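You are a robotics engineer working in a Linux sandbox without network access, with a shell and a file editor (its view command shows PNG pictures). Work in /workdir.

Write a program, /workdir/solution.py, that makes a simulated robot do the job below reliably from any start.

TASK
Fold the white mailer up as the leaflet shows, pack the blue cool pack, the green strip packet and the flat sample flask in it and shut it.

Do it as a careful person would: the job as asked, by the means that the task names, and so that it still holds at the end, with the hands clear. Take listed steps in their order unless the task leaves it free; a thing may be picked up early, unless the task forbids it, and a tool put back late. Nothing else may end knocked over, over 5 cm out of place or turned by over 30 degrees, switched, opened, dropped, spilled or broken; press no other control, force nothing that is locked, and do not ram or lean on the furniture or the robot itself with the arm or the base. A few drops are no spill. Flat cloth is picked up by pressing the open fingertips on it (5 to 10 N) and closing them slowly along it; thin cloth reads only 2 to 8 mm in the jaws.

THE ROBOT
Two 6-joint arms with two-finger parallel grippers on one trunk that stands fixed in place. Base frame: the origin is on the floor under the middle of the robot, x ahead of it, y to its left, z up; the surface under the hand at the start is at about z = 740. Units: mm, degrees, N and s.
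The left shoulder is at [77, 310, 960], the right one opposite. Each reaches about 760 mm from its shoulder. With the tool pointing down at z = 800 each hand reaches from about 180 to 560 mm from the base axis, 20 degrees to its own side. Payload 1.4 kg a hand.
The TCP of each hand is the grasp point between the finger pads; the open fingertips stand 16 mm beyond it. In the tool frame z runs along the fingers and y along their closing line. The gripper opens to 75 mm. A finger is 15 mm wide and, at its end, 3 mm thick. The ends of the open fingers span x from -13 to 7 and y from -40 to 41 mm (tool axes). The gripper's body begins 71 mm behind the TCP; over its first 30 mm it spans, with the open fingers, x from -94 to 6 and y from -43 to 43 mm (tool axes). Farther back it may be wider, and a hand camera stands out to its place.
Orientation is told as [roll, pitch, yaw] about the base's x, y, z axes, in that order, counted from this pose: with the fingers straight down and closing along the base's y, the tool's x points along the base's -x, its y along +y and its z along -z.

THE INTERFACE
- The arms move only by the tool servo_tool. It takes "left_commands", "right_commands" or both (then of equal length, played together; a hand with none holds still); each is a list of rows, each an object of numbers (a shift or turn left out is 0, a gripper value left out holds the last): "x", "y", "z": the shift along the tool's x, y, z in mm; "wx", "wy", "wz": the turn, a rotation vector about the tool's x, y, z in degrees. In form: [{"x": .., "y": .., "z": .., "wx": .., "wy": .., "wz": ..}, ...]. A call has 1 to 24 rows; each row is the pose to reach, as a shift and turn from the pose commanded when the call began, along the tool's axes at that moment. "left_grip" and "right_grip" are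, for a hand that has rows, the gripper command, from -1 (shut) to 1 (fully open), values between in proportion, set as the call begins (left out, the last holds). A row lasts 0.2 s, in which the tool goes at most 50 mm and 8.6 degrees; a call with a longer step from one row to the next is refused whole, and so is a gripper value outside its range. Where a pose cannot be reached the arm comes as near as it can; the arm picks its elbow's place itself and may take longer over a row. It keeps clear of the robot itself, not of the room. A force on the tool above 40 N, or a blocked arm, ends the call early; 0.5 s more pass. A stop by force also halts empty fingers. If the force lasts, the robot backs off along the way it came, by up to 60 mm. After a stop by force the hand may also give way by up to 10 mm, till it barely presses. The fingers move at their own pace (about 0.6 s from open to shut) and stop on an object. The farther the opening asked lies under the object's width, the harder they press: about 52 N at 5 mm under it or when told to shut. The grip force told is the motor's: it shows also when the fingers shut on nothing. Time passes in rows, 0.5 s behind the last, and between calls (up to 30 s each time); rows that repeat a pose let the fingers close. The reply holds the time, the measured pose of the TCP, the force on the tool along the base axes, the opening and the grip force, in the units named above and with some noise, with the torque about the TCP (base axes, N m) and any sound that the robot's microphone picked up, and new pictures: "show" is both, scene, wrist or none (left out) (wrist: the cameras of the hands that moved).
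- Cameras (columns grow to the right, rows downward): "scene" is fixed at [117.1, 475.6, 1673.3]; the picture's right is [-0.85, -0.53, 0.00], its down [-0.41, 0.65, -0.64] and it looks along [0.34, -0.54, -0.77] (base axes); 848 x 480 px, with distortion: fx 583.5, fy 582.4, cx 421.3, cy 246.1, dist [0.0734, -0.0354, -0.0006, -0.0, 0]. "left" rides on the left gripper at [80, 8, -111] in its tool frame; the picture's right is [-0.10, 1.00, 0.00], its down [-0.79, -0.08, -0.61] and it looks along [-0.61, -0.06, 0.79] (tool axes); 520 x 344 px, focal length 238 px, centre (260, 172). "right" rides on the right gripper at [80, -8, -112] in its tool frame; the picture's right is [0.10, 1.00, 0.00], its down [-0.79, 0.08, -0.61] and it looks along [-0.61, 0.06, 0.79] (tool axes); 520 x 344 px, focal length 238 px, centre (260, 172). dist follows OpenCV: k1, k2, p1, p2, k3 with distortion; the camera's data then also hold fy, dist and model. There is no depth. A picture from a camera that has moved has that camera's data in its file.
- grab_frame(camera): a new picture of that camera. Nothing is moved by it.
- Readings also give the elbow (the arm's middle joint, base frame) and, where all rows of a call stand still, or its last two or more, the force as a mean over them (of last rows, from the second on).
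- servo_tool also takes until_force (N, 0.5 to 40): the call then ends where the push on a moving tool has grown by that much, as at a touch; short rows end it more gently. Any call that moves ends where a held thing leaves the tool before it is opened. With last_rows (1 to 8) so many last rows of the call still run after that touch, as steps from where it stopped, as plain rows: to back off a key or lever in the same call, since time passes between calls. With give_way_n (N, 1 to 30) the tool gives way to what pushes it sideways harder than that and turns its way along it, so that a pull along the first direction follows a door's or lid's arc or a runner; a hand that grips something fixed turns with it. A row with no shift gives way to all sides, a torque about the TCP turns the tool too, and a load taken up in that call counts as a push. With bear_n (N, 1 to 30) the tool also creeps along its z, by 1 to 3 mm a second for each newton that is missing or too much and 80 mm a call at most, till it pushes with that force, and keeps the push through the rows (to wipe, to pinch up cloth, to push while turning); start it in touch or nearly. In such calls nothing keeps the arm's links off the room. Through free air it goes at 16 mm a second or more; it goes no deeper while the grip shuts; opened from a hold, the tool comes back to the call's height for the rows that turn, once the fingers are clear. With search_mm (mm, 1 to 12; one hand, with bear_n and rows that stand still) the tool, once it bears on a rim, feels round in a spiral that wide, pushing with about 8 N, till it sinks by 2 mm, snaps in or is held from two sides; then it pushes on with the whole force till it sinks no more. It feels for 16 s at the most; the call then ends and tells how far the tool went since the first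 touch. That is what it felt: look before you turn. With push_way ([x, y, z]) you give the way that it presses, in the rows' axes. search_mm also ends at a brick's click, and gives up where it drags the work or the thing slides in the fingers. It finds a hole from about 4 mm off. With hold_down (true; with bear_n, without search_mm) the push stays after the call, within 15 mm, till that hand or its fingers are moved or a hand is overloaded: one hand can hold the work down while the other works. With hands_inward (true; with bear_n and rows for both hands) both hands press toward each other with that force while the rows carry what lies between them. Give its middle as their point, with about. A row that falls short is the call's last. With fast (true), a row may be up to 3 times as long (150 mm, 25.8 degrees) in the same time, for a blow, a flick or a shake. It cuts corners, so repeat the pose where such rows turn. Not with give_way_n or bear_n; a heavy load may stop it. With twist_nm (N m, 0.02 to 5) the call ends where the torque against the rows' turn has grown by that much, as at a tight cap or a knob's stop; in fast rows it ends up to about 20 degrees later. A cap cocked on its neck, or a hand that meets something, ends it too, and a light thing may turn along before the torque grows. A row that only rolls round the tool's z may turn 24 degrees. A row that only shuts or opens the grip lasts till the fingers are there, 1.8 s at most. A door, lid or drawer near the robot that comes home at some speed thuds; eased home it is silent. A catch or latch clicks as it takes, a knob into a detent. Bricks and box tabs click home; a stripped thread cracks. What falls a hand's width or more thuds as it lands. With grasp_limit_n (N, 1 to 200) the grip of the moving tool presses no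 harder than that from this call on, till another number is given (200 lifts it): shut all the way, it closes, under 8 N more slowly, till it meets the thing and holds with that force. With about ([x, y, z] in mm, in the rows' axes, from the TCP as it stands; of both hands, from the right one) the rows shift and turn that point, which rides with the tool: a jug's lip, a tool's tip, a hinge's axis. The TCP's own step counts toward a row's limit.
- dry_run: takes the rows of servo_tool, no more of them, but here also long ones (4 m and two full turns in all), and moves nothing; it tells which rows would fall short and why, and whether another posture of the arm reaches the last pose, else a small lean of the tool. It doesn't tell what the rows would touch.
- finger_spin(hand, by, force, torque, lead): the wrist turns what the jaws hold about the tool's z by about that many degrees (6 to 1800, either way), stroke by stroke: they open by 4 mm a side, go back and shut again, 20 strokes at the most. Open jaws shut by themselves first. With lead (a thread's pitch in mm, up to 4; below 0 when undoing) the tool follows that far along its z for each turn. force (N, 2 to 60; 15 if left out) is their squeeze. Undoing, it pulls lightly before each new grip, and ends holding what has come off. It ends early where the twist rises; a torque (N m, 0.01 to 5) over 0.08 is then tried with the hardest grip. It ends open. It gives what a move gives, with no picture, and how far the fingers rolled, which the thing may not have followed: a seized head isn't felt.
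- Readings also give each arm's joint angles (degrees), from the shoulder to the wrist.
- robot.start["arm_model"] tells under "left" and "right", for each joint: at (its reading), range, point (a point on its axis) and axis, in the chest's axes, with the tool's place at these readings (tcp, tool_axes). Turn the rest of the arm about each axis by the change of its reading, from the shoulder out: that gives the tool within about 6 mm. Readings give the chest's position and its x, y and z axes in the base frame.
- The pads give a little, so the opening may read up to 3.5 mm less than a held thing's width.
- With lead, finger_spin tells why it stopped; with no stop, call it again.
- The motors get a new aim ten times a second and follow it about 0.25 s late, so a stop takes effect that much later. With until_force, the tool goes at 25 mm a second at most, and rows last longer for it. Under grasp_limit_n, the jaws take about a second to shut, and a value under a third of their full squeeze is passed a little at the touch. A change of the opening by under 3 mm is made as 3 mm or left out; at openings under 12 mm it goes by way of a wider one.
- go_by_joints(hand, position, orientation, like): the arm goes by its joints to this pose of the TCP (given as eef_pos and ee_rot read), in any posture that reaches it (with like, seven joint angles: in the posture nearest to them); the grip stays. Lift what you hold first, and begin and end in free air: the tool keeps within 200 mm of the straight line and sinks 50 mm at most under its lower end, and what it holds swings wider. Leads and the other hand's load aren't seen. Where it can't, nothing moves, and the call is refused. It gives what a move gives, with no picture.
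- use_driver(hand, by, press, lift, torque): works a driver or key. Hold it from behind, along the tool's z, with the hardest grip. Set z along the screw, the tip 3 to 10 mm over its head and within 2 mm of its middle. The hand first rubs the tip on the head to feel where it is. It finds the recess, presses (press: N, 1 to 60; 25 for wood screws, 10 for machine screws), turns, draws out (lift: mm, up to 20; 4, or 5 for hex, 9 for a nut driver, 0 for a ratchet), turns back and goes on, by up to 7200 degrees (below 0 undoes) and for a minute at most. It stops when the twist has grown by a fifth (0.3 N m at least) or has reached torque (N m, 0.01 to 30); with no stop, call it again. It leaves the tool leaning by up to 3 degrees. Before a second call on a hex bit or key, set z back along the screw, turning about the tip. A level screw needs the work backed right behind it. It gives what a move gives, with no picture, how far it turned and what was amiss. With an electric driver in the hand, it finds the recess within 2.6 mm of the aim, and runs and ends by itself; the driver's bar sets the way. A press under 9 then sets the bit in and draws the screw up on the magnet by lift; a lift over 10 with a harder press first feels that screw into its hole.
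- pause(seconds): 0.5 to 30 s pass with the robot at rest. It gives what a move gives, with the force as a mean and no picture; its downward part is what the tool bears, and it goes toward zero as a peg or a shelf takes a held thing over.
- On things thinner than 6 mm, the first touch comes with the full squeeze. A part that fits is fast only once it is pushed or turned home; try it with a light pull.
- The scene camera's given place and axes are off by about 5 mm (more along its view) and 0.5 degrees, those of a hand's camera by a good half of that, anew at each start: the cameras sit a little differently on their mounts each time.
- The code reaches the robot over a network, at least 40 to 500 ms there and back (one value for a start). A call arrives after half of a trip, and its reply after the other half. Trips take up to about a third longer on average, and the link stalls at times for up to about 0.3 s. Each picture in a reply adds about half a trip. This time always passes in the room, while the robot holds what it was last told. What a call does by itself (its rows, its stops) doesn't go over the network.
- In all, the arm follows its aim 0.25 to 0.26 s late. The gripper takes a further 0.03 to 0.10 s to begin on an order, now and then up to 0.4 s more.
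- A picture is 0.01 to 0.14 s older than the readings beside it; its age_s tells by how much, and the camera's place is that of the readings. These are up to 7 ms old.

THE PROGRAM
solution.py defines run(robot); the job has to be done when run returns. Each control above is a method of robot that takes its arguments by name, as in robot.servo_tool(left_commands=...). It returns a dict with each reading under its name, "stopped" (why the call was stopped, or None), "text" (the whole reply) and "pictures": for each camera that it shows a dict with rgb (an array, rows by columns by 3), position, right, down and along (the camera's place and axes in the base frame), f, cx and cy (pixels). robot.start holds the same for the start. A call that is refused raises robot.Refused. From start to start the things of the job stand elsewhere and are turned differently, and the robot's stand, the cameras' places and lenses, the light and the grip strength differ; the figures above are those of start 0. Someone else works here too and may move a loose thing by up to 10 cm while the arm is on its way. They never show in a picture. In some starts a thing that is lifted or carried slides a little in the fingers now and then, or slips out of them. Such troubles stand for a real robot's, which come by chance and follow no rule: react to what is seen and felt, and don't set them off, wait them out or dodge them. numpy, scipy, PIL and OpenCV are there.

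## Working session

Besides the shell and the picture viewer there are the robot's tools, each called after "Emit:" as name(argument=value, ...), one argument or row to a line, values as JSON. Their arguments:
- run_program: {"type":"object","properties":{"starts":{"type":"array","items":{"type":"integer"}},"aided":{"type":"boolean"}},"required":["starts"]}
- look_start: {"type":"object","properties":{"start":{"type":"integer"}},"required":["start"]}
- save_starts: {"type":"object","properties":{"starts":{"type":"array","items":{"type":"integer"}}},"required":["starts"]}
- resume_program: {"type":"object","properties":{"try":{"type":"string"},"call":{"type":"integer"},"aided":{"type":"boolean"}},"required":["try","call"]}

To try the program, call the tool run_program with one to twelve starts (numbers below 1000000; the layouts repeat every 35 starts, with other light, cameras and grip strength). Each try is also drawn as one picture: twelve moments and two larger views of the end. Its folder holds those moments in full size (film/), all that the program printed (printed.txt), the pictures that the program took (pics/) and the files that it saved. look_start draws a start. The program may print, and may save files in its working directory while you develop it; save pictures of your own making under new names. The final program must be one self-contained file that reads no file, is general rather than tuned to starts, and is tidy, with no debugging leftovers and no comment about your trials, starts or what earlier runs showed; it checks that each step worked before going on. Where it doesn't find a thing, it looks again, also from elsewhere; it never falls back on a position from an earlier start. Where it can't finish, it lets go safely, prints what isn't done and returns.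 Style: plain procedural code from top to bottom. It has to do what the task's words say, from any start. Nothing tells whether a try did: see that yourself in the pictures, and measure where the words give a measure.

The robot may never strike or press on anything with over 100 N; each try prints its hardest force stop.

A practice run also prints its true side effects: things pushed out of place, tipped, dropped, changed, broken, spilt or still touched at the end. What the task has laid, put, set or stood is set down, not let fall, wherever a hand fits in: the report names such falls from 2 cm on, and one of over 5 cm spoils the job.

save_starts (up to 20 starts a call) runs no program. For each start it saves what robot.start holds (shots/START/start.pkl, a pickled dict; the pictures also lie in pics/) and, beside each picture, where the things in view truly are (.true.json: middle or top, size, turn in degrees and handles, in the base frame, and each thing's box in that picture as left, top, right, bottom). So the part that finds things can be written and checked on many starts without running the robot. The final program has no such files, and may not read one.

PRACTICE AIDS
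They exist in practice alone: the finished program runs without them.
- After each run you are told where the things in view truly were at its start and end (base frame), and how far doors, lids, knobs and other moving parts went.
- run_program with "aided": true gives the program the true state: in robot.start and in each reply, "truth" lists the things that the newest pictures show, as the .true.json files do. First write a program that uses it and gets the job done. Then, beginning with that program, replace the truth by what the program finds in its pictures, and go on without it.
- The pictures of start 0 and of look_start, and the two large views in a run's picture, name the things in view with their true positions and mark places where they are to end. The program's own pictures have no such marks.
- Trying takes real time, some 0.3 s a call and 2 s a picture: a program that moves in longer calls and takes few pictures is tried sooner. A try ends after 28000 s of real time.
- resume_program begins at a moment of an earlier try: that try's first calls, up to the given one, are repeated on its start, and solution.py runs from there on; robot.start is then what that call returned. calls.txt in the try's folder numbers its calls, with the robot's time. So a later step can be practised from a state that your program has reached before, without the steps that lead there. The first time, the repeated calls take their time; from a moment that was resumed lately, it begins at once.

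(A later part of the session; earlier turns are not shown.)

```bash
cd /workdir/dev; sed -n 860,1110p main.py
```

```text
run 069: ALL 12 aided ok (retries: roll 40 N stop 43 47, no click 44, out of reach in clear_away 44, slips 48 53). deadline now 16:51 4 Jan
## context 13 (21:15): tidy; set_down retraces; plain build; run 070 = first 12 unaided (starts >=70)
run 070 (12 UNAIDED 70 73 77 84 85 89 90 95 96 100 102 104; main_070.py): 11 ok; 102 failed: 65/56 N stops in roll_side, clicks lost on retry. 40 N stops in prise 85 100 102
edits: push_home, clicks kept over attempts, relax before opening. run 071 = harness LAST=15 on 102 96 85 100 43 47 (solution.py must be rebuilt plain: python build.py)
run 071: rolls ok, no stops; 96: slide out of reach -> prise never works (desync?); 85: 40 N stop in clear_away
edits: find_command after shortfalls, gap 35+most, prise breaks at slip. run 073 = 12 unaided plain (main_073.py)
    free = sum(from_above(shot, shot.table, (550, 0), 150, 5) for shot in shots) > .5
    blank = [(outline[:, :2] - (MAP_X[0], MAP_Y[0]))[:, ::-1] / 5
             for outline in outlines(placed_panels(S.box, {}, vec(0, 0, 0)))]
    hidden = (~free & (silhouette(blank, free.shape) == 0)).astype(np.uint8)
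    disc = cv2.getStructuringElement(cv2.MORPH_ELLIPSE, (19, 19))
    blocked = (hidden & cv2.dilate(cv2.erode(hidden, disc), disc, iterations=2)) > 0
    blocked[-1] = True
    S.back = MAP_X[np.argmax(blocked & (MAP_X > 540)[:, None], 0)]
    S.edge = np.percentile(MAP_X[np.argmax(~blocked, 0)][np.abs(MAP_Y) < 400], 60)
    S.room = cv2.distanceTransform((~blocked & (MAP_X >= S.edge)[:, None]).astype(np.uint8), cv2.DIST_L2, 5) * 5


def survey():
    """Finds the blank, calibrates the arms on it, and maps the table."""
    shots = [snap(hand) for hand in NAME]
    _, pose, shot = max(((*search_mailer(shot, 240, 180, 6), shot) for shot in shots), key=lambda match: match[0])
    S.box = pose
    if fit_mailer(shot) < 70:
        raise Failed("the mailer was not seen")
    for hand in NAME:
        move({-hand: [home(-hand)]})
        for shot in calibration_shots(hand):
            fit_mailer(shot, guess=search_mailer(shot, 40, 9, 3)[1])
            shots.append(shot)
    move({hand: [home(hand)] for hand in NAME}, dwell=1)
    map_table(shots + [snap(hand) for hand in NAME])


# ---------------------------------------------------------------- the things to pack

SIZE = {"cool pack": (95, 52, 17), "strip packet": (80, 40, 17), "flask": (70, 42, 20)}


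def colour_of(name, shot):
    r, g, b = shot.rgb.transpose(2, 0, 1)
    return {"cool pack": (b > 1.5 * r) & (b > 1.1 * g) & (b > 60),
            "strip packet": (g > 1.3 * r) & (g > 1.15 * b) & (g > 30),
            "flask": (r > 1.6 * g) & (r > 1.5 * b) & (g < 1.25 * b) & (r > 70)}[name]


def spot(name, shot, middle, reach):
    """Looks for a thing near `middle`, by its colour and then its silhouette; notes its pose if it is there."""
    foot = np.array([(1, 1, 0), (1, -1, 0), (-1, -1, 0), (-1, 1, 0)]) * SIZE[name] / 2
    top = foot + (0, 0, SIZE[name][2])
    faces = [foot, top] + [np.array([foot[k - 1], foot[k], top[k], top[k - 1]]) for k in range(4)]
    yaws = np.arange(-90, 90, 4)
    shapes = [[face @ rz(yaw).T for face in faces] for yaw in yaws]
    coloured = from_above(shot, colour_of(name, shot), middle, reach // 3, 3, 12) > .5
    _, _, blobs, centres = cv2.connectedComponentsWithStats(cv2.dilate(coloured.astype(np.uint8), np.ones((9, 9))))
    matches = [search(shot, shapes, middle[:2] + (centre[::-1] - reach // 3) * 3, 110, 50, 2)
               for area, centre in zip(blobs[1:, 4], centres[1:]) if 130 < area < 2500]
    score, k, place = max(matches, key=lambda match: match[0], default=(0, 0, None))
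    if score > .6:
        S.items[name] = vec(*place, yaws[k])
    return score > .6


def find_item(name, first):
    """Looks over the table for a thing, from one view after another."""
    views = (330, 290, 230, 0), (230, 370, 230, 10), (420, 240, 250, -20), (330, 330, 250, 45)
    for hand in (first, -first):
        for x, y, height, heading in views:
            w = way((x, -y * hand, TABLE + height), leaning(-heading * hand, (x - 230) / 8), step=70)
            move({hand: [w]}, {hand: 75}, dwell=1)
            if spot(name, snap(hand), vec(500, -250 * hand), 390):
                return
    raise Failed(f"the {name} was not seen")


def hand_for(name):
    return LEFT if S.items[name][1] > 0 else RIGHT


def grasp_way(pose, lean):
    return way((pose[0], pose[1], TABLE + 4), leaning(pose[2], lean), step=25)


def find_grasp(name):
    """The waypoint and lean of a grasp across a thing, or None where it lies out of reach."""
    for lean in (10, 15, 20, 25, 30, 5, 0, -5, -10, -15, -20, -25):
        for flip in (0, 180):
            w = grasp_way(S.items[name] + (0, 0, flip), lean)
            if reachable(hand_for(name), [w, backed(w, 85), raised(w, 35)], 5):
                return w, lean
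    return None


def drag_way(hand, at, force=(0, 0, 0)):
    lean = np.interp(np.linalg.norm((at - shoulder(hand))[:2]), (150, 400, 720), (-22, 15, 58))
    return way(at, leaning(heading_from_shoulder(hand, at), lean, 90 * hand), force, step=30)


def drag_nearer(name):
    """Pulls a thing toward a handy place, by a fingertip hooked behind it or else pressed on its top."""
    hand, (x, y, yaw) = hand_for(name), S.items[name]
    ahead = vec(max(400, S.edge + 90) - x, -360 * hand - y, 0)
    inward = unit(ahead)
    extent = (vec(*SIZE[name][:2]) / 2 / (np.abs(inward @ rz(yaw))[:2] + .01)).min()
    start, force, stroke, lost = vec(x, y, TABLE + 5) - inward * (extent + 30), np.zeros(3), 125, 18
    if ahead[0] > 0 or not reachable(hand, [drag_way(hand, start)]):
        start = vec(x, y, TABLE + SIZE[name][2]) - inward * min(extent - 9, 20)
        force, stroke, lost = inward * 2.5 - (0, 0, 5), extent + 20, 15
    move({hand: landing(drag_way(hand, start, force * (0, 0, 1)), 40)}, {hand: 0})
    move({hand: [drag_way(hand, start + inward * stroke * t, force) for t in (.1, .4, .7, 1)]})
    move({hand: [raised(S.aim[hand], 0), raised(S.aim[hand], 60)]})
    S.items[name] = S.items[name] + inward * (stroke - lost)


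def room_at(at):
    """How far a place on the table is from its bounds."""
    return S.room[np.searchsorted(MAP_X[:-1], at[0]), np.searchsorted(MAP_Y[:-1], at[1])]


def lay_flat(name):
    """Brushes a fingertip across a thing, so high that it only meets one that has come to stand on its edge."""
    hand, (x, y, yaw) = hand_for(name), S.items[name]
    middle, across = vec(x, y, TABLE + 32), rz(yaw)[:, 1] * 45
    across = max(across, -across, key=lambda v: min(room_at(middle + v), np.linalg.norm(to_box(middle + v)) - 110))
    start, end = drag_way(hand, middle - across), drag_way(hand, middle + across * .6)
    move({hand: [raised(start, 90, 70), start, end._replace(step=15), raised(end, 90)]}, {hand: 0})
    S.items[name] = S.items[name] + across * .7


def pick_up(name):
    """Takes a thing across its middle, after dragging it nearer if need be. Returns the hand and its lean."""
    for _ in range(8):
        hand, expected, grasp = hand_for(name), S.items[name], find_grasp(name)
        top = vec(expected[0], expected[1], TABLE + SIZE[name][2])
        move({hand: [backed(grasp[0] if grasp else drag_way(hand, top), 85, 70)]}, {hand: 75}, dwell=1)
        if not spot(name, snap(hand), expected, 165):
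            find_item(name, hand)
            if np.linalg.norm((S.items[name] - expected)[:2]) < 25:
                lay_flat(name)
        elif np.linalg.norm((S.items[name] - expected)[:2]) > 25 or hand != hand_for(name):
            continue
        elif grasp and find_grasp(name):
            w, lean = find_grasp(name)
            move({hand: [backed(w, 85, 70), backed(w, 30), w._replace(step=10)]})
            move({}, {hand: 0}, grasp_limit_n=10)
            if abs(width(hand) - SIZE[name][1] + 1.5) < 5:
                return hand, lean
            on_edge = abs(width(hand) - SIZE[name][2]) < 5
            move({hand: [w, w, backed(w, 85)]}, {hand: 75}, grasp_limit_n=200)
            if on_edge:
                lay_flat(name)
        elif not grasp:
            drag_nearer(name)
    raise Failed(f"the {name} could not be picked up")


def set_down(hand, name, ways):
    """Carries a thing through waypoints and lets go of it at the last. Where the way is barred, it is taken back."""
    path, least = [S.aim[hand], *ways], SIZE[name][1] - 8
    try:
        move({hand: ways}, loaded=True)
    except Failed as trouble:
        if width(hand) > least and "left the tool" not in str(trouble):
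            here = S.aim[hand].at
            detours = [np.linalg.norm([a.at - here, b.at - here, a.at - b.at], axis=1) @ (1, 1, -1)
                       for a, b in zip(path, ways)]
            move({hand: path[np.argmin(detours)::-1]}, loaded=True)
        raise
    if width(hand) < least:
        raise Failed(f"the {name} slipped out")
    move({}, {hand: width(hand) + 9}, grasp_limit_n=200)


def parking_pose(name, hand, lean):
    """A place beside the working area, away from the table's bounds, the blank and the other things."""
    def cost(pose):
        others = [np.linalg.norm((other - pose)[:2]) for key, other in S.items.items() if key != name]
        lacks = vec(70 - room_at(pose), 120 - min(others, default=120), 345 - np.linalg.norm((S.box - pose)[:2]))
        return np.maximum(lacks, 0) @ (50, 30, 5) + abs(pose[0] - 420) + 2 * abs(abs(pose[1]) - 410)

    poses = sorted((vec(x, -y * hand, 0) for x in range(320, 640, 10) for y in range(380, 540, 10)), key=cost)
    for pose in poses:
        if reachable(hand, [grasp_way(pose, lean), backed(grasp_way(pose, lean), 85)], 5):
            return pose
    raise Failed(f"no place for the {name} is within reach")


def find_items():
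    for name in SIZE:
        find_item(name, RIGHT if name == "flask" else LEFT)


def clear_away(name):
    """Lays a thing aside, where the mailer will not meet it and a hand can easily fetch it."""
    hand, lean = pick_up(name)
    pose = parking_pose(name, hand, lean)
    w = grasp_way(pose, lean)
    set_down(hand, name, [raised(S.aim[hand], 30), raised(w, 30, 40), raised(w, 1, 20)])
    S.items[name] = pose
    move({hand: [backed(w, 60), home(hand)]})


def floor_of(name):
    """The height at which a thing is to lie in the box, on top of those before it."""
    return CARD + sum(SIZE[other][2] for other in list(SIZE)[:list(SIZE).index(name)])


def shows_in_box(name):
    """Whether the last look at the mailer saw a thing's colour inside it."""
    top = floor_of(name) + SIZE[name][2]
    return any(from_above(shot, colour_of(name, shot), S.box, 20, 3, top).sum() > 8 for shot in S.shots)


def set_for_packing():
    steady(LEFT, lid_grip, 385, -65, 0)
    let_go(LEFT)


def pack(name):
    """Lays a thing in the box, with the hand tilted away from the lid."""
    move({-hand_for(name): [home(-hand_for(name))]})
    locate(hand_for(name))
    if shows_in_box(name):
        return
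    hand, lean = pick_up(name)
    floor, tilt = floor_of(name), 8 if hand == LEFT else 17
    R = rx(tilt) @ leaning(90 + 90 * hand, lean)
    w = box_way((0, 5 + floor / 6, floor + 5 + SIZE[name][1] / 2 * sin(tilt)), R, step=20)
    above = backed(w, (82 - floor) / cos(lean))
    beside = [box_way((hand * 205, -45, 40), R), box_way((hand * 165, -45, 88), R)]
    set_down(hand, name, [raised(S.aim[hand], 32), *beside, above, w])
    move({hand: departure(hand, above, box_way((hand * 110, -50, 130), R))}, dwell=1)
    locate(hand)
    if not shows_in_box(name):
        raise Failed(f"the {name} is not in the box")


# ---------------------------------------------------------------- moving and holding the mailer

def within_room(x, y, yaw):
    """The nearest pose at which the mailer rests on the table and keeps clear of what stands behind it."""
    points = np.concatenate([RIMS[name][:, :2] @ R[:, :2].T + p for name, (R, p) in panel_frames(S.folds).items()])
    points = points @ rz(yaw).T
    farthest = (np.interp(y + points[:, 1], MAP_Y, S.back) - points[:, 0]).min() - 12
    return vec(min(max(x, S.edge + 75 + 15 * abs(cos(yaw))), farthest), y, yaw)


def poses_between(start, goal, n):
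    return [start + t * vec(*(goal - start)[:2], wrap(goal[2] - start[2])) for t in np.linspace(0, 1, n + 1)]


def easy(hand, at):
    """An attitude in which the hand reaches a place with its fingers as upright as may be."""
    far = np.linalg.norm((at - shoulder(hand))[:2])
    heading = heading_from_shoulder(hand, at)
    roll = np.interp(far, (330, 450), (50, 0)) * hand - heading / 2
    return leaning(heading, np.interp(far, (400, 720), (0, 52)), roll)
```

```bash
cd /workdir; ls runs | tail -15; cat runs/073_start103/printed.txt; tail -40 runs/073_start103/calls.txt | cut -c1-260
```

```text
071_start85
071_start96
072_start96
073_start103
073_start127
073_start131
073_start137
073_start72
073_start74
073_start75
073_start80
073_start87
073_start93
073_start94
073_start99
Could not lay the cool pack aside: row 9 is out of reach
Could not lay the cool pack aside: row 8 is out of reach
Could not lay the cool pack aside: row 8 is out of reach
Could not lay the cool pack aside: row 8 is out of reach
Not done: lay the cool pack aside; lay the strip packet aside; lay the flask aside; slide the blank into place; raise the front wall; crease the front wall; raise the back wall; crease the back wall; fold the right back ear; fold the left front ear; fold the right front ear; fold the left back ear; roll the left side wall; roll the right side wall; turn the box for packing; pack the cool pack; pack the strip packet; pack the flask; fold the right wing; fold the left wing; tuck the flap in; press the lid shut
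30 40.1 s grab_frame
31 40.8 s grab_frame
32 42.3 s servo_tool
33 42.7 s grab_frame
34 44.5 s servo_tool
35 44.9 s grab_frame
36 46.7 s servo_tool
37 47.1 s grab_frame
38 48.6 s servo_tool
39 49.1 s grab_frame
40 51.4 s servo_tool
41 51.8 s grab_frame
42 54.8 s servo_tool
43 56.4 s servo_tool
44 57.9 s servo_tool
45 60.0 s servo_tool
46 61.5 s servo_tool
47 62.9 s servo_tool
48 65.2 s servo_tool
49 67.7 s servo_tool
50 69.2 s servo_tool
51 70.7 s servo_tool
52 72.8 s servo_tool
53 74.3 s servo_tool
54 75.7 s servo_tool
55 77.2 s servo_tool
56 79.7 s servo_tool
57 81.2 s servo_tool
58 82.7 s servo_tool
59 84.9 s servo_tool
60 86.4 s servo_tool
61 87.7 s servo_tool
62 89.2 s servo_tool
63 91.8 s servo_tool
64 93.3 s servo_tool
65 94.8 s servo_tool
66 96.9 s servo_tool
67 98.6 s servo_tool
68 99.9 s servo_tool
69 101.5 s servo_tool
```

```bash
cd /workdir/dev; sed -n 1,480p main.py
```

```text
"""Fold the white mailer, pack the cool pack, the strip packet and the flask in it, and shut it."""
import re
from collections import namedtuple
from types import SimpleNamespace

import cv2
import numpy as np
from scipy.optimize import minimize
from scipy.spatial.transform import Rotation

TABLE = 740.0
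LEFT, RIGHT = -1, 1
NAME = {LEFT: "left", RIGHT: "right"}
S = SimpleNamespace()


class Failed(Exception):
    pass


# ---------------------------------------------------------------- geometry

def vec(*v):
    return np.array(v, float)


def unit(v):
    v = np.array(v, float)
    return v / (np.linalg.norm(v) + 1e-9)


def sin(a):
    return np.sin(np.radians(a))


def cos(a):
    return np.cos(np.radians(a))


def atan(y, x):
    return np.degrees(np.arctan2(y, x))


def wrap(a):
    return (a + 180) % 360 - 180


def turn(v):
    """Rotation matrix of a rotation vector in degrees."""
    return cv2.Rodrigues(np.radians(np.array(v, float)))[0]


def turn_of(R):
    return np.degrees(Rotation.from_matrix(R).as_rotvec())


def rx(a):
    return turn((a, 0, 0))


def ry(a):
    return turn((0, a, 0))


def rz(a):
    return turn((0, 0, a))


def attitude(along, camera):
    """Tool axes with the fingers pointing along one direction and the camera's side facing another."""
    z = unit(along)
    x = unit(vec(*camera) - z * (z @ vec(*camera)))
    return np.c_[x, np.cross(z, x), z]


def leaning(heading, lean, roll=0):
    """Fingers that point down and by `lean` toward `heading`; with no roll the camera trails."""
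    return rz(heading) @ ry(-lean) @ rz(roll) @ DOWN


DOWN = np.diag([-1.0, 1.0, -1.0])

# ---------------------------------------------------------------- the arms

LOW = vec(-148, -88, 17, -88, 2, -118)
HIGH = vec(173, 118, 175, 88, 178, 118)
STIFFNESS = vec(60, 68, 60, 12, 11.3, 9)  # N m per radian
FRICTION = vec(.3, .5, .5, .4, .4, .3)  # degrees by which a joint trails its command
FLANGE = np.array([[0, 0, 1.0], [0, 1, 0], [-1, 0, 0]])
TIP = vec(0, 0, 16)
HAND_CORNERS = np.array([(x, y * s, z) for s in (1, -1) for x, y, z in (
    (104, 22, -104), (104, 22, -138), (70, 22, -104), (8, 43, -60), (8, 43, -101), (-94, 43, -50), (-94, 43, -101),
    (-44, 32, -190), (-12, 0, -190))], float)


def shoulder(hand):
    return vec(60, -300 * hand, 960)


def chain(hand, q):
    """The tool's place and axes, and a point and the axis of each joint."""
    R = rz(hand * q[0])
    p0 = shoulder(hand)
    p1 = p0 + R @ vec(20, 0, 0)
    axes = [vec(0, 0, hand)] + [R[:, 1]] * 3
    R = R @ ry(q[1])
    p2 = p1 + R @ vec(0, 0, 264)
    R = R @ ry(q[2] - 90)
    p3 = p2 + R @ vec(245, 0, 60)
    R = R @ ry(q[3])
    p4 = p3 + R @ vec(74, 0, 0)
    axes.append(-hand * R[:, 2])
    R = R @ rz(-hand * (q[4] - 90))
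    axes.append(hand * R[:, 0])
    R = R @ rx(hand * q[5])
    return p4 + R @ vec(166.3, 0, -44), R @ FLANGE, np.array([p0, p1, p2, p3, p4, p4]), np.array(axes)


def joints(hand, p, R):
    """Joint angles for a tool pose, and how many degrees they keep from their limits."""
    w = p - R @ vec(44, 0, 166.3) - shoulder(hand)
    azimuth = atan(w[1], w[0])
    M = rz(-azimuth) @ R @ FLANGE.T
    swing = np.degrees(np.arcsin(np.clip(M[1, 0], -1, 1)))
    pitch = wrap(atan(-M[2, 0], M[0, 0]) - 90) + 90
    N = (ry(pitch) @ rz(swing)).T @ M
    u, v = np.hypot(w[0], w[1]) - 20 - 74 * cos(pitch), w[2] + 74 * sin(pitch)
    span, upper, fore = np.hypot(u, v), 264, np.hypot(245, 60)
    bend = np.degrees(np.arccos(np.clip((span ** 2 - upper ** 2 - fore ** 2) / (2 * upper * fore), -1, 1)))
    lift = atan(u, v) - atan(fore * sin(bend), upper + fore * cos(bend))
    elbow = bend + atan(60, 245)
    q = vec(hand * azimuth, lift, elbow, pitch - lift - elbow + 90, 90 - hand * swing, hand * atan(N[2, 1], N[1, 1]))
    return q, min((q - LOW).min(), (HIGH - q).min(), (upper + fore - span) / 2)


def read_pose(hand):
    R = Rotation.from_euler("xyz", S.reply[NAME[hand] + "_ee_rot"], degrees=True).as_matrix() @ DOWN
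    return vec(*S.reply[NAME[hand] + "_eef_pos"]), R


def read_joints(hand):
    return joints(hand, *read_pose(hand))[0]


def joint_error(hand):
    """True minus read joint angles: the joints' offsets and the first joint's play."""
    return S.offset[hand] + vec(S.play[hand] * S.slack[hand], 0, 0, 0, 0, 0)


def true_pose(hand):
    return chain(hand, read_joints(hand) + joint_error(hand))[:2]


def width(hand):
    return S.reply[NAME[hand] + "_width"]


# A waypoint: where a point of the tool is to be, the tool's axes, the force that it is to exert,
# that point in tool axes, and the longest step of a row on the way there.
Way = namedtuple("Way", "at R force point step")


def way(at, R, force=(0, 0, 0), point=TIP, step=45):
    return Way(vec(*at), R, vec(*force), vec(*point), step)


def box_way(at, R, force=(0, 0, 0), point=TIP, step=45):
    """The same, given in the mailer's frame."""
    M = rz(S.box[2])
    return way(from_box(at), M @ R, M @ vec(*force), point, step)


def raised(w, height, step=45):
    return w._replace(at=w.at + (0, 0, height), force=np.zeros(3), step=step)


def backed(w, by, step=45):
    return w._replace(at=w.at - w.R[:, 2] * by, force=np.zeros(3), step=step)


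def shifted(w, *by):
    return w._replace(at=w.at + rz(S.box[2]) @ vec(*by), force=np.zeros(3))


def pushing(w, *force):
    return w._replace(force=rz(S.box[2]) @ vec(*force))


def landing(w, height=60):
    """From above down to a waypoint, whose force comes only after the touch."""
    return [raised(w, height, 70), raised(w, 10, 30), raised(w, -1, 12), w._replace(step=20)]


def pad_of(R, heading, opening):
    """The tip of the finger whose pad faces a heading."""
    return vec(0, -opening / 2 * np.sign(R[:, 1] @ (cos(heading), sin(heading), 0)), 16)


def from_box(at):
    return vec(S.box[0], S.box[1], TABLE) + rz(S.box[2]) @ vec(*at)


def to_box(at):
    return rz(-S.box[2]) @ (at - vec(S.box[0], S.box[1], TABLE))


def point_now(hand, point=TIP):
    p, R = true_pose(hand)
    return p + R @ vec(*point)


def way_joints(hand, w):
    """Joint angles for a waypoint, and how well they keep from their limits and the hand from the trunk."""
    p = w.at - w.R @ w.point
    q, margin = joints(hand, p, w.R)
    corners = HAND_CORNERS @ w.R.T + p
    from_trunk = np.maximum(corners[:, 0] - 160, np.abs(corners[:, 2] - 821) - 41).min()
    return q, min(margin, from_trunk / 3)


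def reachable(hand, ways, margin=3):
    return all(way_joints(hand, w)[1] > margin for w in ways)


def heading_from_shoulder(hand, at):
    return atan(at[1] - shoulder(hand)[1], at[0] - shoulder(hand)[0])


def felt_force(hand):
    """The force that a hand exerts, judged by how far the soft arm stays behind its aim."""
    w = S.aim[hand]
    points, axes = chain(hand, read_joints(hand) + joint_error(hand))[2:]
    levers = np.cross(axes, (w.at - points) / 1000)
    softness = 1000 * levers.T @ (levers / STIFFNESS[:, None])
    return w.force + np.linalg.solve(softness + np.eye(3) * .5, w.at - point_now(hand, w.point))


def between(a, b, n):
    start = a.at + a.R @ (b.point - a.point)
    spin = turn_of(a.R.T @ b.R)
    return [Way(start + (b.at - start) * t, a.R @ turn(spin * t), a.force + (b.force - a.force) * t, b.point, b.step)
            for t in np.arange(1, n + 1) / n]


def rows_between(a, b):
    far = np.linalg.norm(b.at - a.at - a.R @ (b.point - a.point)) + 3 * np.linalg.norm(b.force - a.force)
    spin = np.linalg.norm(turn_of(a.R.T @ b.R))
    return between(a, b, max(1, int(np.ceil(max(far / b.step, spin / (15 if b.step >= 30 else 8)) - .01))))


def within_reach(hand, w):
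    """The waypoint, with the fingers leant away from the shoulder as far as the arm needs to get there."""
    M = rz(heading_from_shoulder(hand, w.at))
    for lean in range(0, 31, 2):
        leant = w._replace(R=M @ ry(-lean) @ M.T @ w.R)
        q = way_joints(hand, leant)[0]
        if q[2] > 24 and q[3] < 84:
            return leant
    return w


def command_for(hand, w):
    """The pose to command so that the soft, rubbing, miscalibrated arm gets to a waypoint with its force."""
    q = way_joints(hand, within_reach(hand, w))[0]
    points, axes = chain(hand, q)[2:]
    give = np.degrees(np.cross(axes, (w.at - points) / 1000) @ w.force / STIFFNESS)
    S.drift[hand] = np.clip(S.drift[hand] + (q - S.last_joints[hand]) / .4, -1, 1)
    S.last_joints[hand] = q
    S.slack[hand] = np.clip(-S.drift[hand][0] - give[0] / .15, -1, 1)
    return chain(hand, np.clip(q + give + FRICTION * S.drift[hand] - joint_error(hand), LOW + 1, HIGH - 1))[:2]


def long_step(a, b, far, spin):
    return np.linalg.norm(b[0] - a[0]) > far or np.linalg.norm(turn_of(a[1].T @ b[1])) > spin


def in_short_steps(rows):
    """Rows of commanded poses, with more put in wherever a step is longer than the robot takes."""
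    for before, row in zip([S.command] + rows, rows):
        if any(long_step(before[hand], row[hand], 140, 24) for hand in row):
            halfway = {hand: ((before[hand][0] + p) / 2, R @ turn(turn_of(R.T @ before[hand][1]) / 2))
                       for hand, (p, R) in row.items()}
            k = next(k for k, other in enumerate(rows) if other is row)
            return in_short_steps(rows[:k] + [halfway] + rows[k:])
    return rows


def servo(rows, grips, options):
    """Plays up to 24 rows, each a commanded pose for the hands that move. Returns why it stopped, if it did."""
    call = dict(options)
    for hand in rows[0]:
        p0, R0 = S.command[hand]
        path = [row[hand] for row in rows]
        if any(long_step(a, b, 48, 8.4) for a, b in zip([(p0, R0)] + path, path)):
            call["fast"] = True
        steps = [map(float, (*R0.T @ (p - p0), *turn_of(R0.T @ R))) for p, R in path]
        call[NAME[hand] + "_commands"] = [dict(zip(("x", "y", "z", "wx", "wy", "wz"), step)) for step in steps]
        if hand in grips:
            call[NAME[hand] + "_grip"] = float(np.clip(grips[hand] / 37.5 - 1, -1, 1))
    S.reply = S.robot.servo_tool(**call)
    S.heard += S.reply["text"]
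    if S.reply["stopped"]:
        S.command, S.astray = {hand: read_pose(hand) for hand in NAME}, set()
        return S.reply["stopped"]
    shortfalls = re.findall(r"(\w+) hand out of reach.*?row (\d+).*?short by ([\d.]+) mm and ([\d.]+) deg",
                            S.reply["text"])
    played = int(shortfalls[0][1]) if shortfalls else len(rows)
    S.command.update(rows[played - 1])
    for name, _, far, spin in shortfalls:
        hand = LEFT if name == "left" else RIGHT
        (p, R), (read, axes) = S.command[hand], read_pose(hand)
        S.command[hand] = p + unit(read - p) * float(far), R @ turn(unit(turn_of(R.T @ axes)) * float(spin))
        S.astray.add(hand)
    if any(float(far) > 12 for _, _, far, _ in shortfalls) or 0 < len(shortfalls) and played < len(rows):
        return f"row {played} is out of reach"
    return None


def move(ways, grips=None, dwell=0, loaded=False, **options):
    """Takes each hand through its waypoints, all hands together; grips are openings in mm.
    Card that gives way in the jaws stops the robot as a lost load does: unless loaded, the move then goes on."""
    grips, paths = grips or {}, {}
    for hand, hand_ways in ways.items():
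        paths[hand] = [S.command[hand]]
        for w in hand_ways:
            paths[hand] += [command_for(hand, row) for row in rows_between(S.aim[hand], w)]
            S.aim[hand] = w
    for hand in grips:
        paths.setdefault(hand, [S.command[hand]])
    count = max(2, max(len(path) for path in paths.values()) + dwell)
    rows, stops = [{hand: path[min(k, len(path) - 1)] for hand, path in paths.items()} for k in range(1, count)], 0
    while rows:
        rows, before = in_short_steps(rows), dict(S.command)
        stop = servo(rows[:24], grips, options)
        if not stop:
            rows = rows[24:]
        elif "left the tool" in stop and not loaded and stops < 4:
            stops += 1
            done = int(re.search(r"row (\d+)", stop + " row 1").group(1)) - 2
            rows = [{**before, **row} for row in rows[np.clip(done, 0, len(rows) - 1):]]
        else:
            for hand in NAME:
                take_pose_as_aim(hand)
            raise Failed(stop)


def push(ways, dwell=0):
    """A move whose work is done also where it ends in a stop by force."""
    try:
        move(ways, dwell=dwell)
    except Failed as trouble:
        if "force" not in str(trouble):
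            raise


def take_pose_as_aim(hand):
    S.last_joints[hand] = read_joints(hand) + joint_error(hand)
    S.aim[hand] = way(point_now(hand), true_pose(hand)[1])


def find_command(hand):
    """After a row that fell short, the commanded pose is only roughly known: an arm at rest in free air shows it."""
    move({hand: []}, dwell=3)
    S.command[hand] = chain(hand, read_joints(hand) + FRICTION * S.drift[hand])[:2]
    S.astray.discard(hand)


def begin(robot):
    S.robot, S.reply, S.heard, S.astray = robot, robot.start, "", set()
    S.offset = {hand: np.zeros(6) for hand in NAME}
    S.drift = {hand: np.zeros(6) for hand in NAME}
    S.play = {hand: .3 for hand in NAME}
    S.slack = {hand: 0.0 for hand in NAME}
    S.command = {hand: read_pose(hand) for hand in NAME}
    S.aim, S.last_joints, S.holds, S.items, S.half_done = {}, {}, {}, {}, {}
    S.folds = {name: 0.0 for name in PANELS if name != "base"}
    S.tone = {hand: unit((15, 11, 7)) for hand in NAME}
    S.mount = {hand: told_mount(hand, robot.start["pictures"][NAME[hand]]) for hand in NAME}
    S.box = vec(420, 0, 0)
    S.doubt = np.diag(vec(300, 300, 180, *[1, 1, 1.5, 2.5, 2.5, 2.5, .3] * 2) ** 2)
    for hand in NAME:
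        take_pose_as_aim(hand)


# ---------------------------------------------------------------- the mailer
# Its frame: the origin under the middle of the base, x to its right, y toward the lid.

CARD = 2.6
Panel = namedtuple("Panel", "parent hinge axis outline")


def mirrored(half):
    return np.array(half + [(-x, y) for x, y in half[::-1] if x], float)


PANELS = {
    "base": Panel(None, (0, 0), (1, 0), mirrored([(98.2, 54), (98.2, -54)])),
    "front": Panel("base", (0, -54), (-1, 0), mirrored([(96, -54), (96, -117), (10, -117), (7, -110), (0, -107)])),
    "back": Panel("base", (0, 54), (1, 0), mirrored([(96, 117), (96, 54)])),
    "lid": Panel("back", (0, 117), (1, 0), mirrored([(88.4, 221.5), (88.4, 117)])),
    "flap": Panel("lid", (0, 221.5), (1, 0),
                  mirrored([(62, 277.5), (70, 276), (77, 271.5), (81.5, 265), (83, 257), (83, 221.5)])),
}
for side in NAME:
    ear = np.array([(95, 114.5), (120, 113), (144, 99), (144, 60), (141, 57), (95, 57)])
    for name, parent, x, outline in (
            ("front ear", "front", 95, ear[::-1] * (1, -1)),
            ("back ear", "back", 95, ear),
            ("outer", "base", 98.2, [(98.2, 55.3), (162, 55.3), (162, -55.3), (98.2, -55.3)]),
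            ("top", ("outer", side), 161.2, [(161.2, 52), (168.2, 52), (168.2, -52), (161.2, -52)]),
            ("inner", ("top", side), 168.2, [(168.2, 51.8), (227.5, 49), (227.5, -49), (168.2, -51.8)]),
            ("wing", "lid", 87, [(87, 215.8), (140.5, 196), (140.5, 164), (132, 151), (122, 139), (110, 128.5),
                                 (98, 121.5), (87, 119)])):
        PANELS[name, side] = Panel(parent, (side * x, 0), (0, -side), (np.array(outline) * (side, 1))[::side])


def panel_frames(folds):
    """For each panel, the turn and shift that take a point of the flat blank to its folded place."""
    frames = {"base": (np.eye(3), np.zeros(3))}
    for name, panel in PANELS.items():
        if panel.parent:
            R, p = frames[panel.parent]
            hinge, fold = vec(*panel.hinge, CARD / 2), turn(vec(*panel.axis, 0) * folds.get(name, 0))
            frames[name] = R @ fold, p + R @ (hinge - fold @ hinge)
    return frames


def on_panel(name, x, y, folds, above=0):
    R, p = panel_frames(folds)[name]
    return R @ vec(x, y, CARD / 2 + above) + p


def lineage(name):
    return [name] + lineage(PANELS[name].parent) if name else []


def rim_samples(outline, step=6):
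    """Points along an outline and its direction there."""
    samples = []
    for a, b in zip(outline, np.roll(outline, -1, 0)):
        n = int(np.linalg.norm(b - a) / step + .3)
        samples += [(*(a + (b - a) * (k + .5) / n), *unit(b - a)) for k in range(n)]
    return np.array(samples)


RIMS = {name: rim_samples(panel.outline) for name, panel in PANELS.items()}
BLANK = np.array([(x, y, 0) for rim in RIMS.values() for x, y in rim[::3, :2]])

# ---------------------------------------------------------------- pictures

# `contrast` is each pixel's distance from the table's colour, `table` marks the pixels that have that colour.
Shot = namedtuple("Shot", "hand joints slack opening f centre rgb contrast table")
FINGER_EDGE = np.array([(6, .1, 16), (6, 1.8, 16), (6.8, 5.6, -11.6), (6.8, 22.8, -51.5)])


def shot_of(hand, picture):
    rgb = cv2.GaussianBlur(picture["rgb"].astype(np.float32), (0, 0), .7)
    r, g, b = rgb.transpose(2, 0, 1)
    brown = (r > 1.45 * b) & (r > 1.12 * g) & (r < 1.75 * g) & (g > 1.1 * b) & (r > 45)
    if brown.sum() > 3000:
        S.tone[hand] = unit(np.median(rgb[brown], 0))
    contrast = np.linalg.norm(np.cross(rgb, S.tone[hand]), axis=2).astype(np.float32)
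    table = (contrast < .13 * np.linalg.norm(rgb, axis=2)) & (r > 35) & (g / S.tone[hand][1] > .8 * b / S.tone[hand][2])
    return Shot(hand, read_joints(hand), S.slack[hand], width(hand), picture["f"], vec(picture["cx"], picture["cy"]),
                rgb, contrast, table)


def snap(hand):
    if hand in S.astray:
        find_command(hand)
    return shot_of(hand, S.robot.grab_frame(camera=NAME[hand])["pictures"][NAME[hand]])


def told_mount(hand, picture):
    p, R = read_pose(hand)
    u, _, v = np.linalg.svd(np.c_[picture["right"], picture["down"], picture["along"]])
    return R.T @ (picture["position"] - p), R.T @ u @ v


def shot_chain(shot):
```

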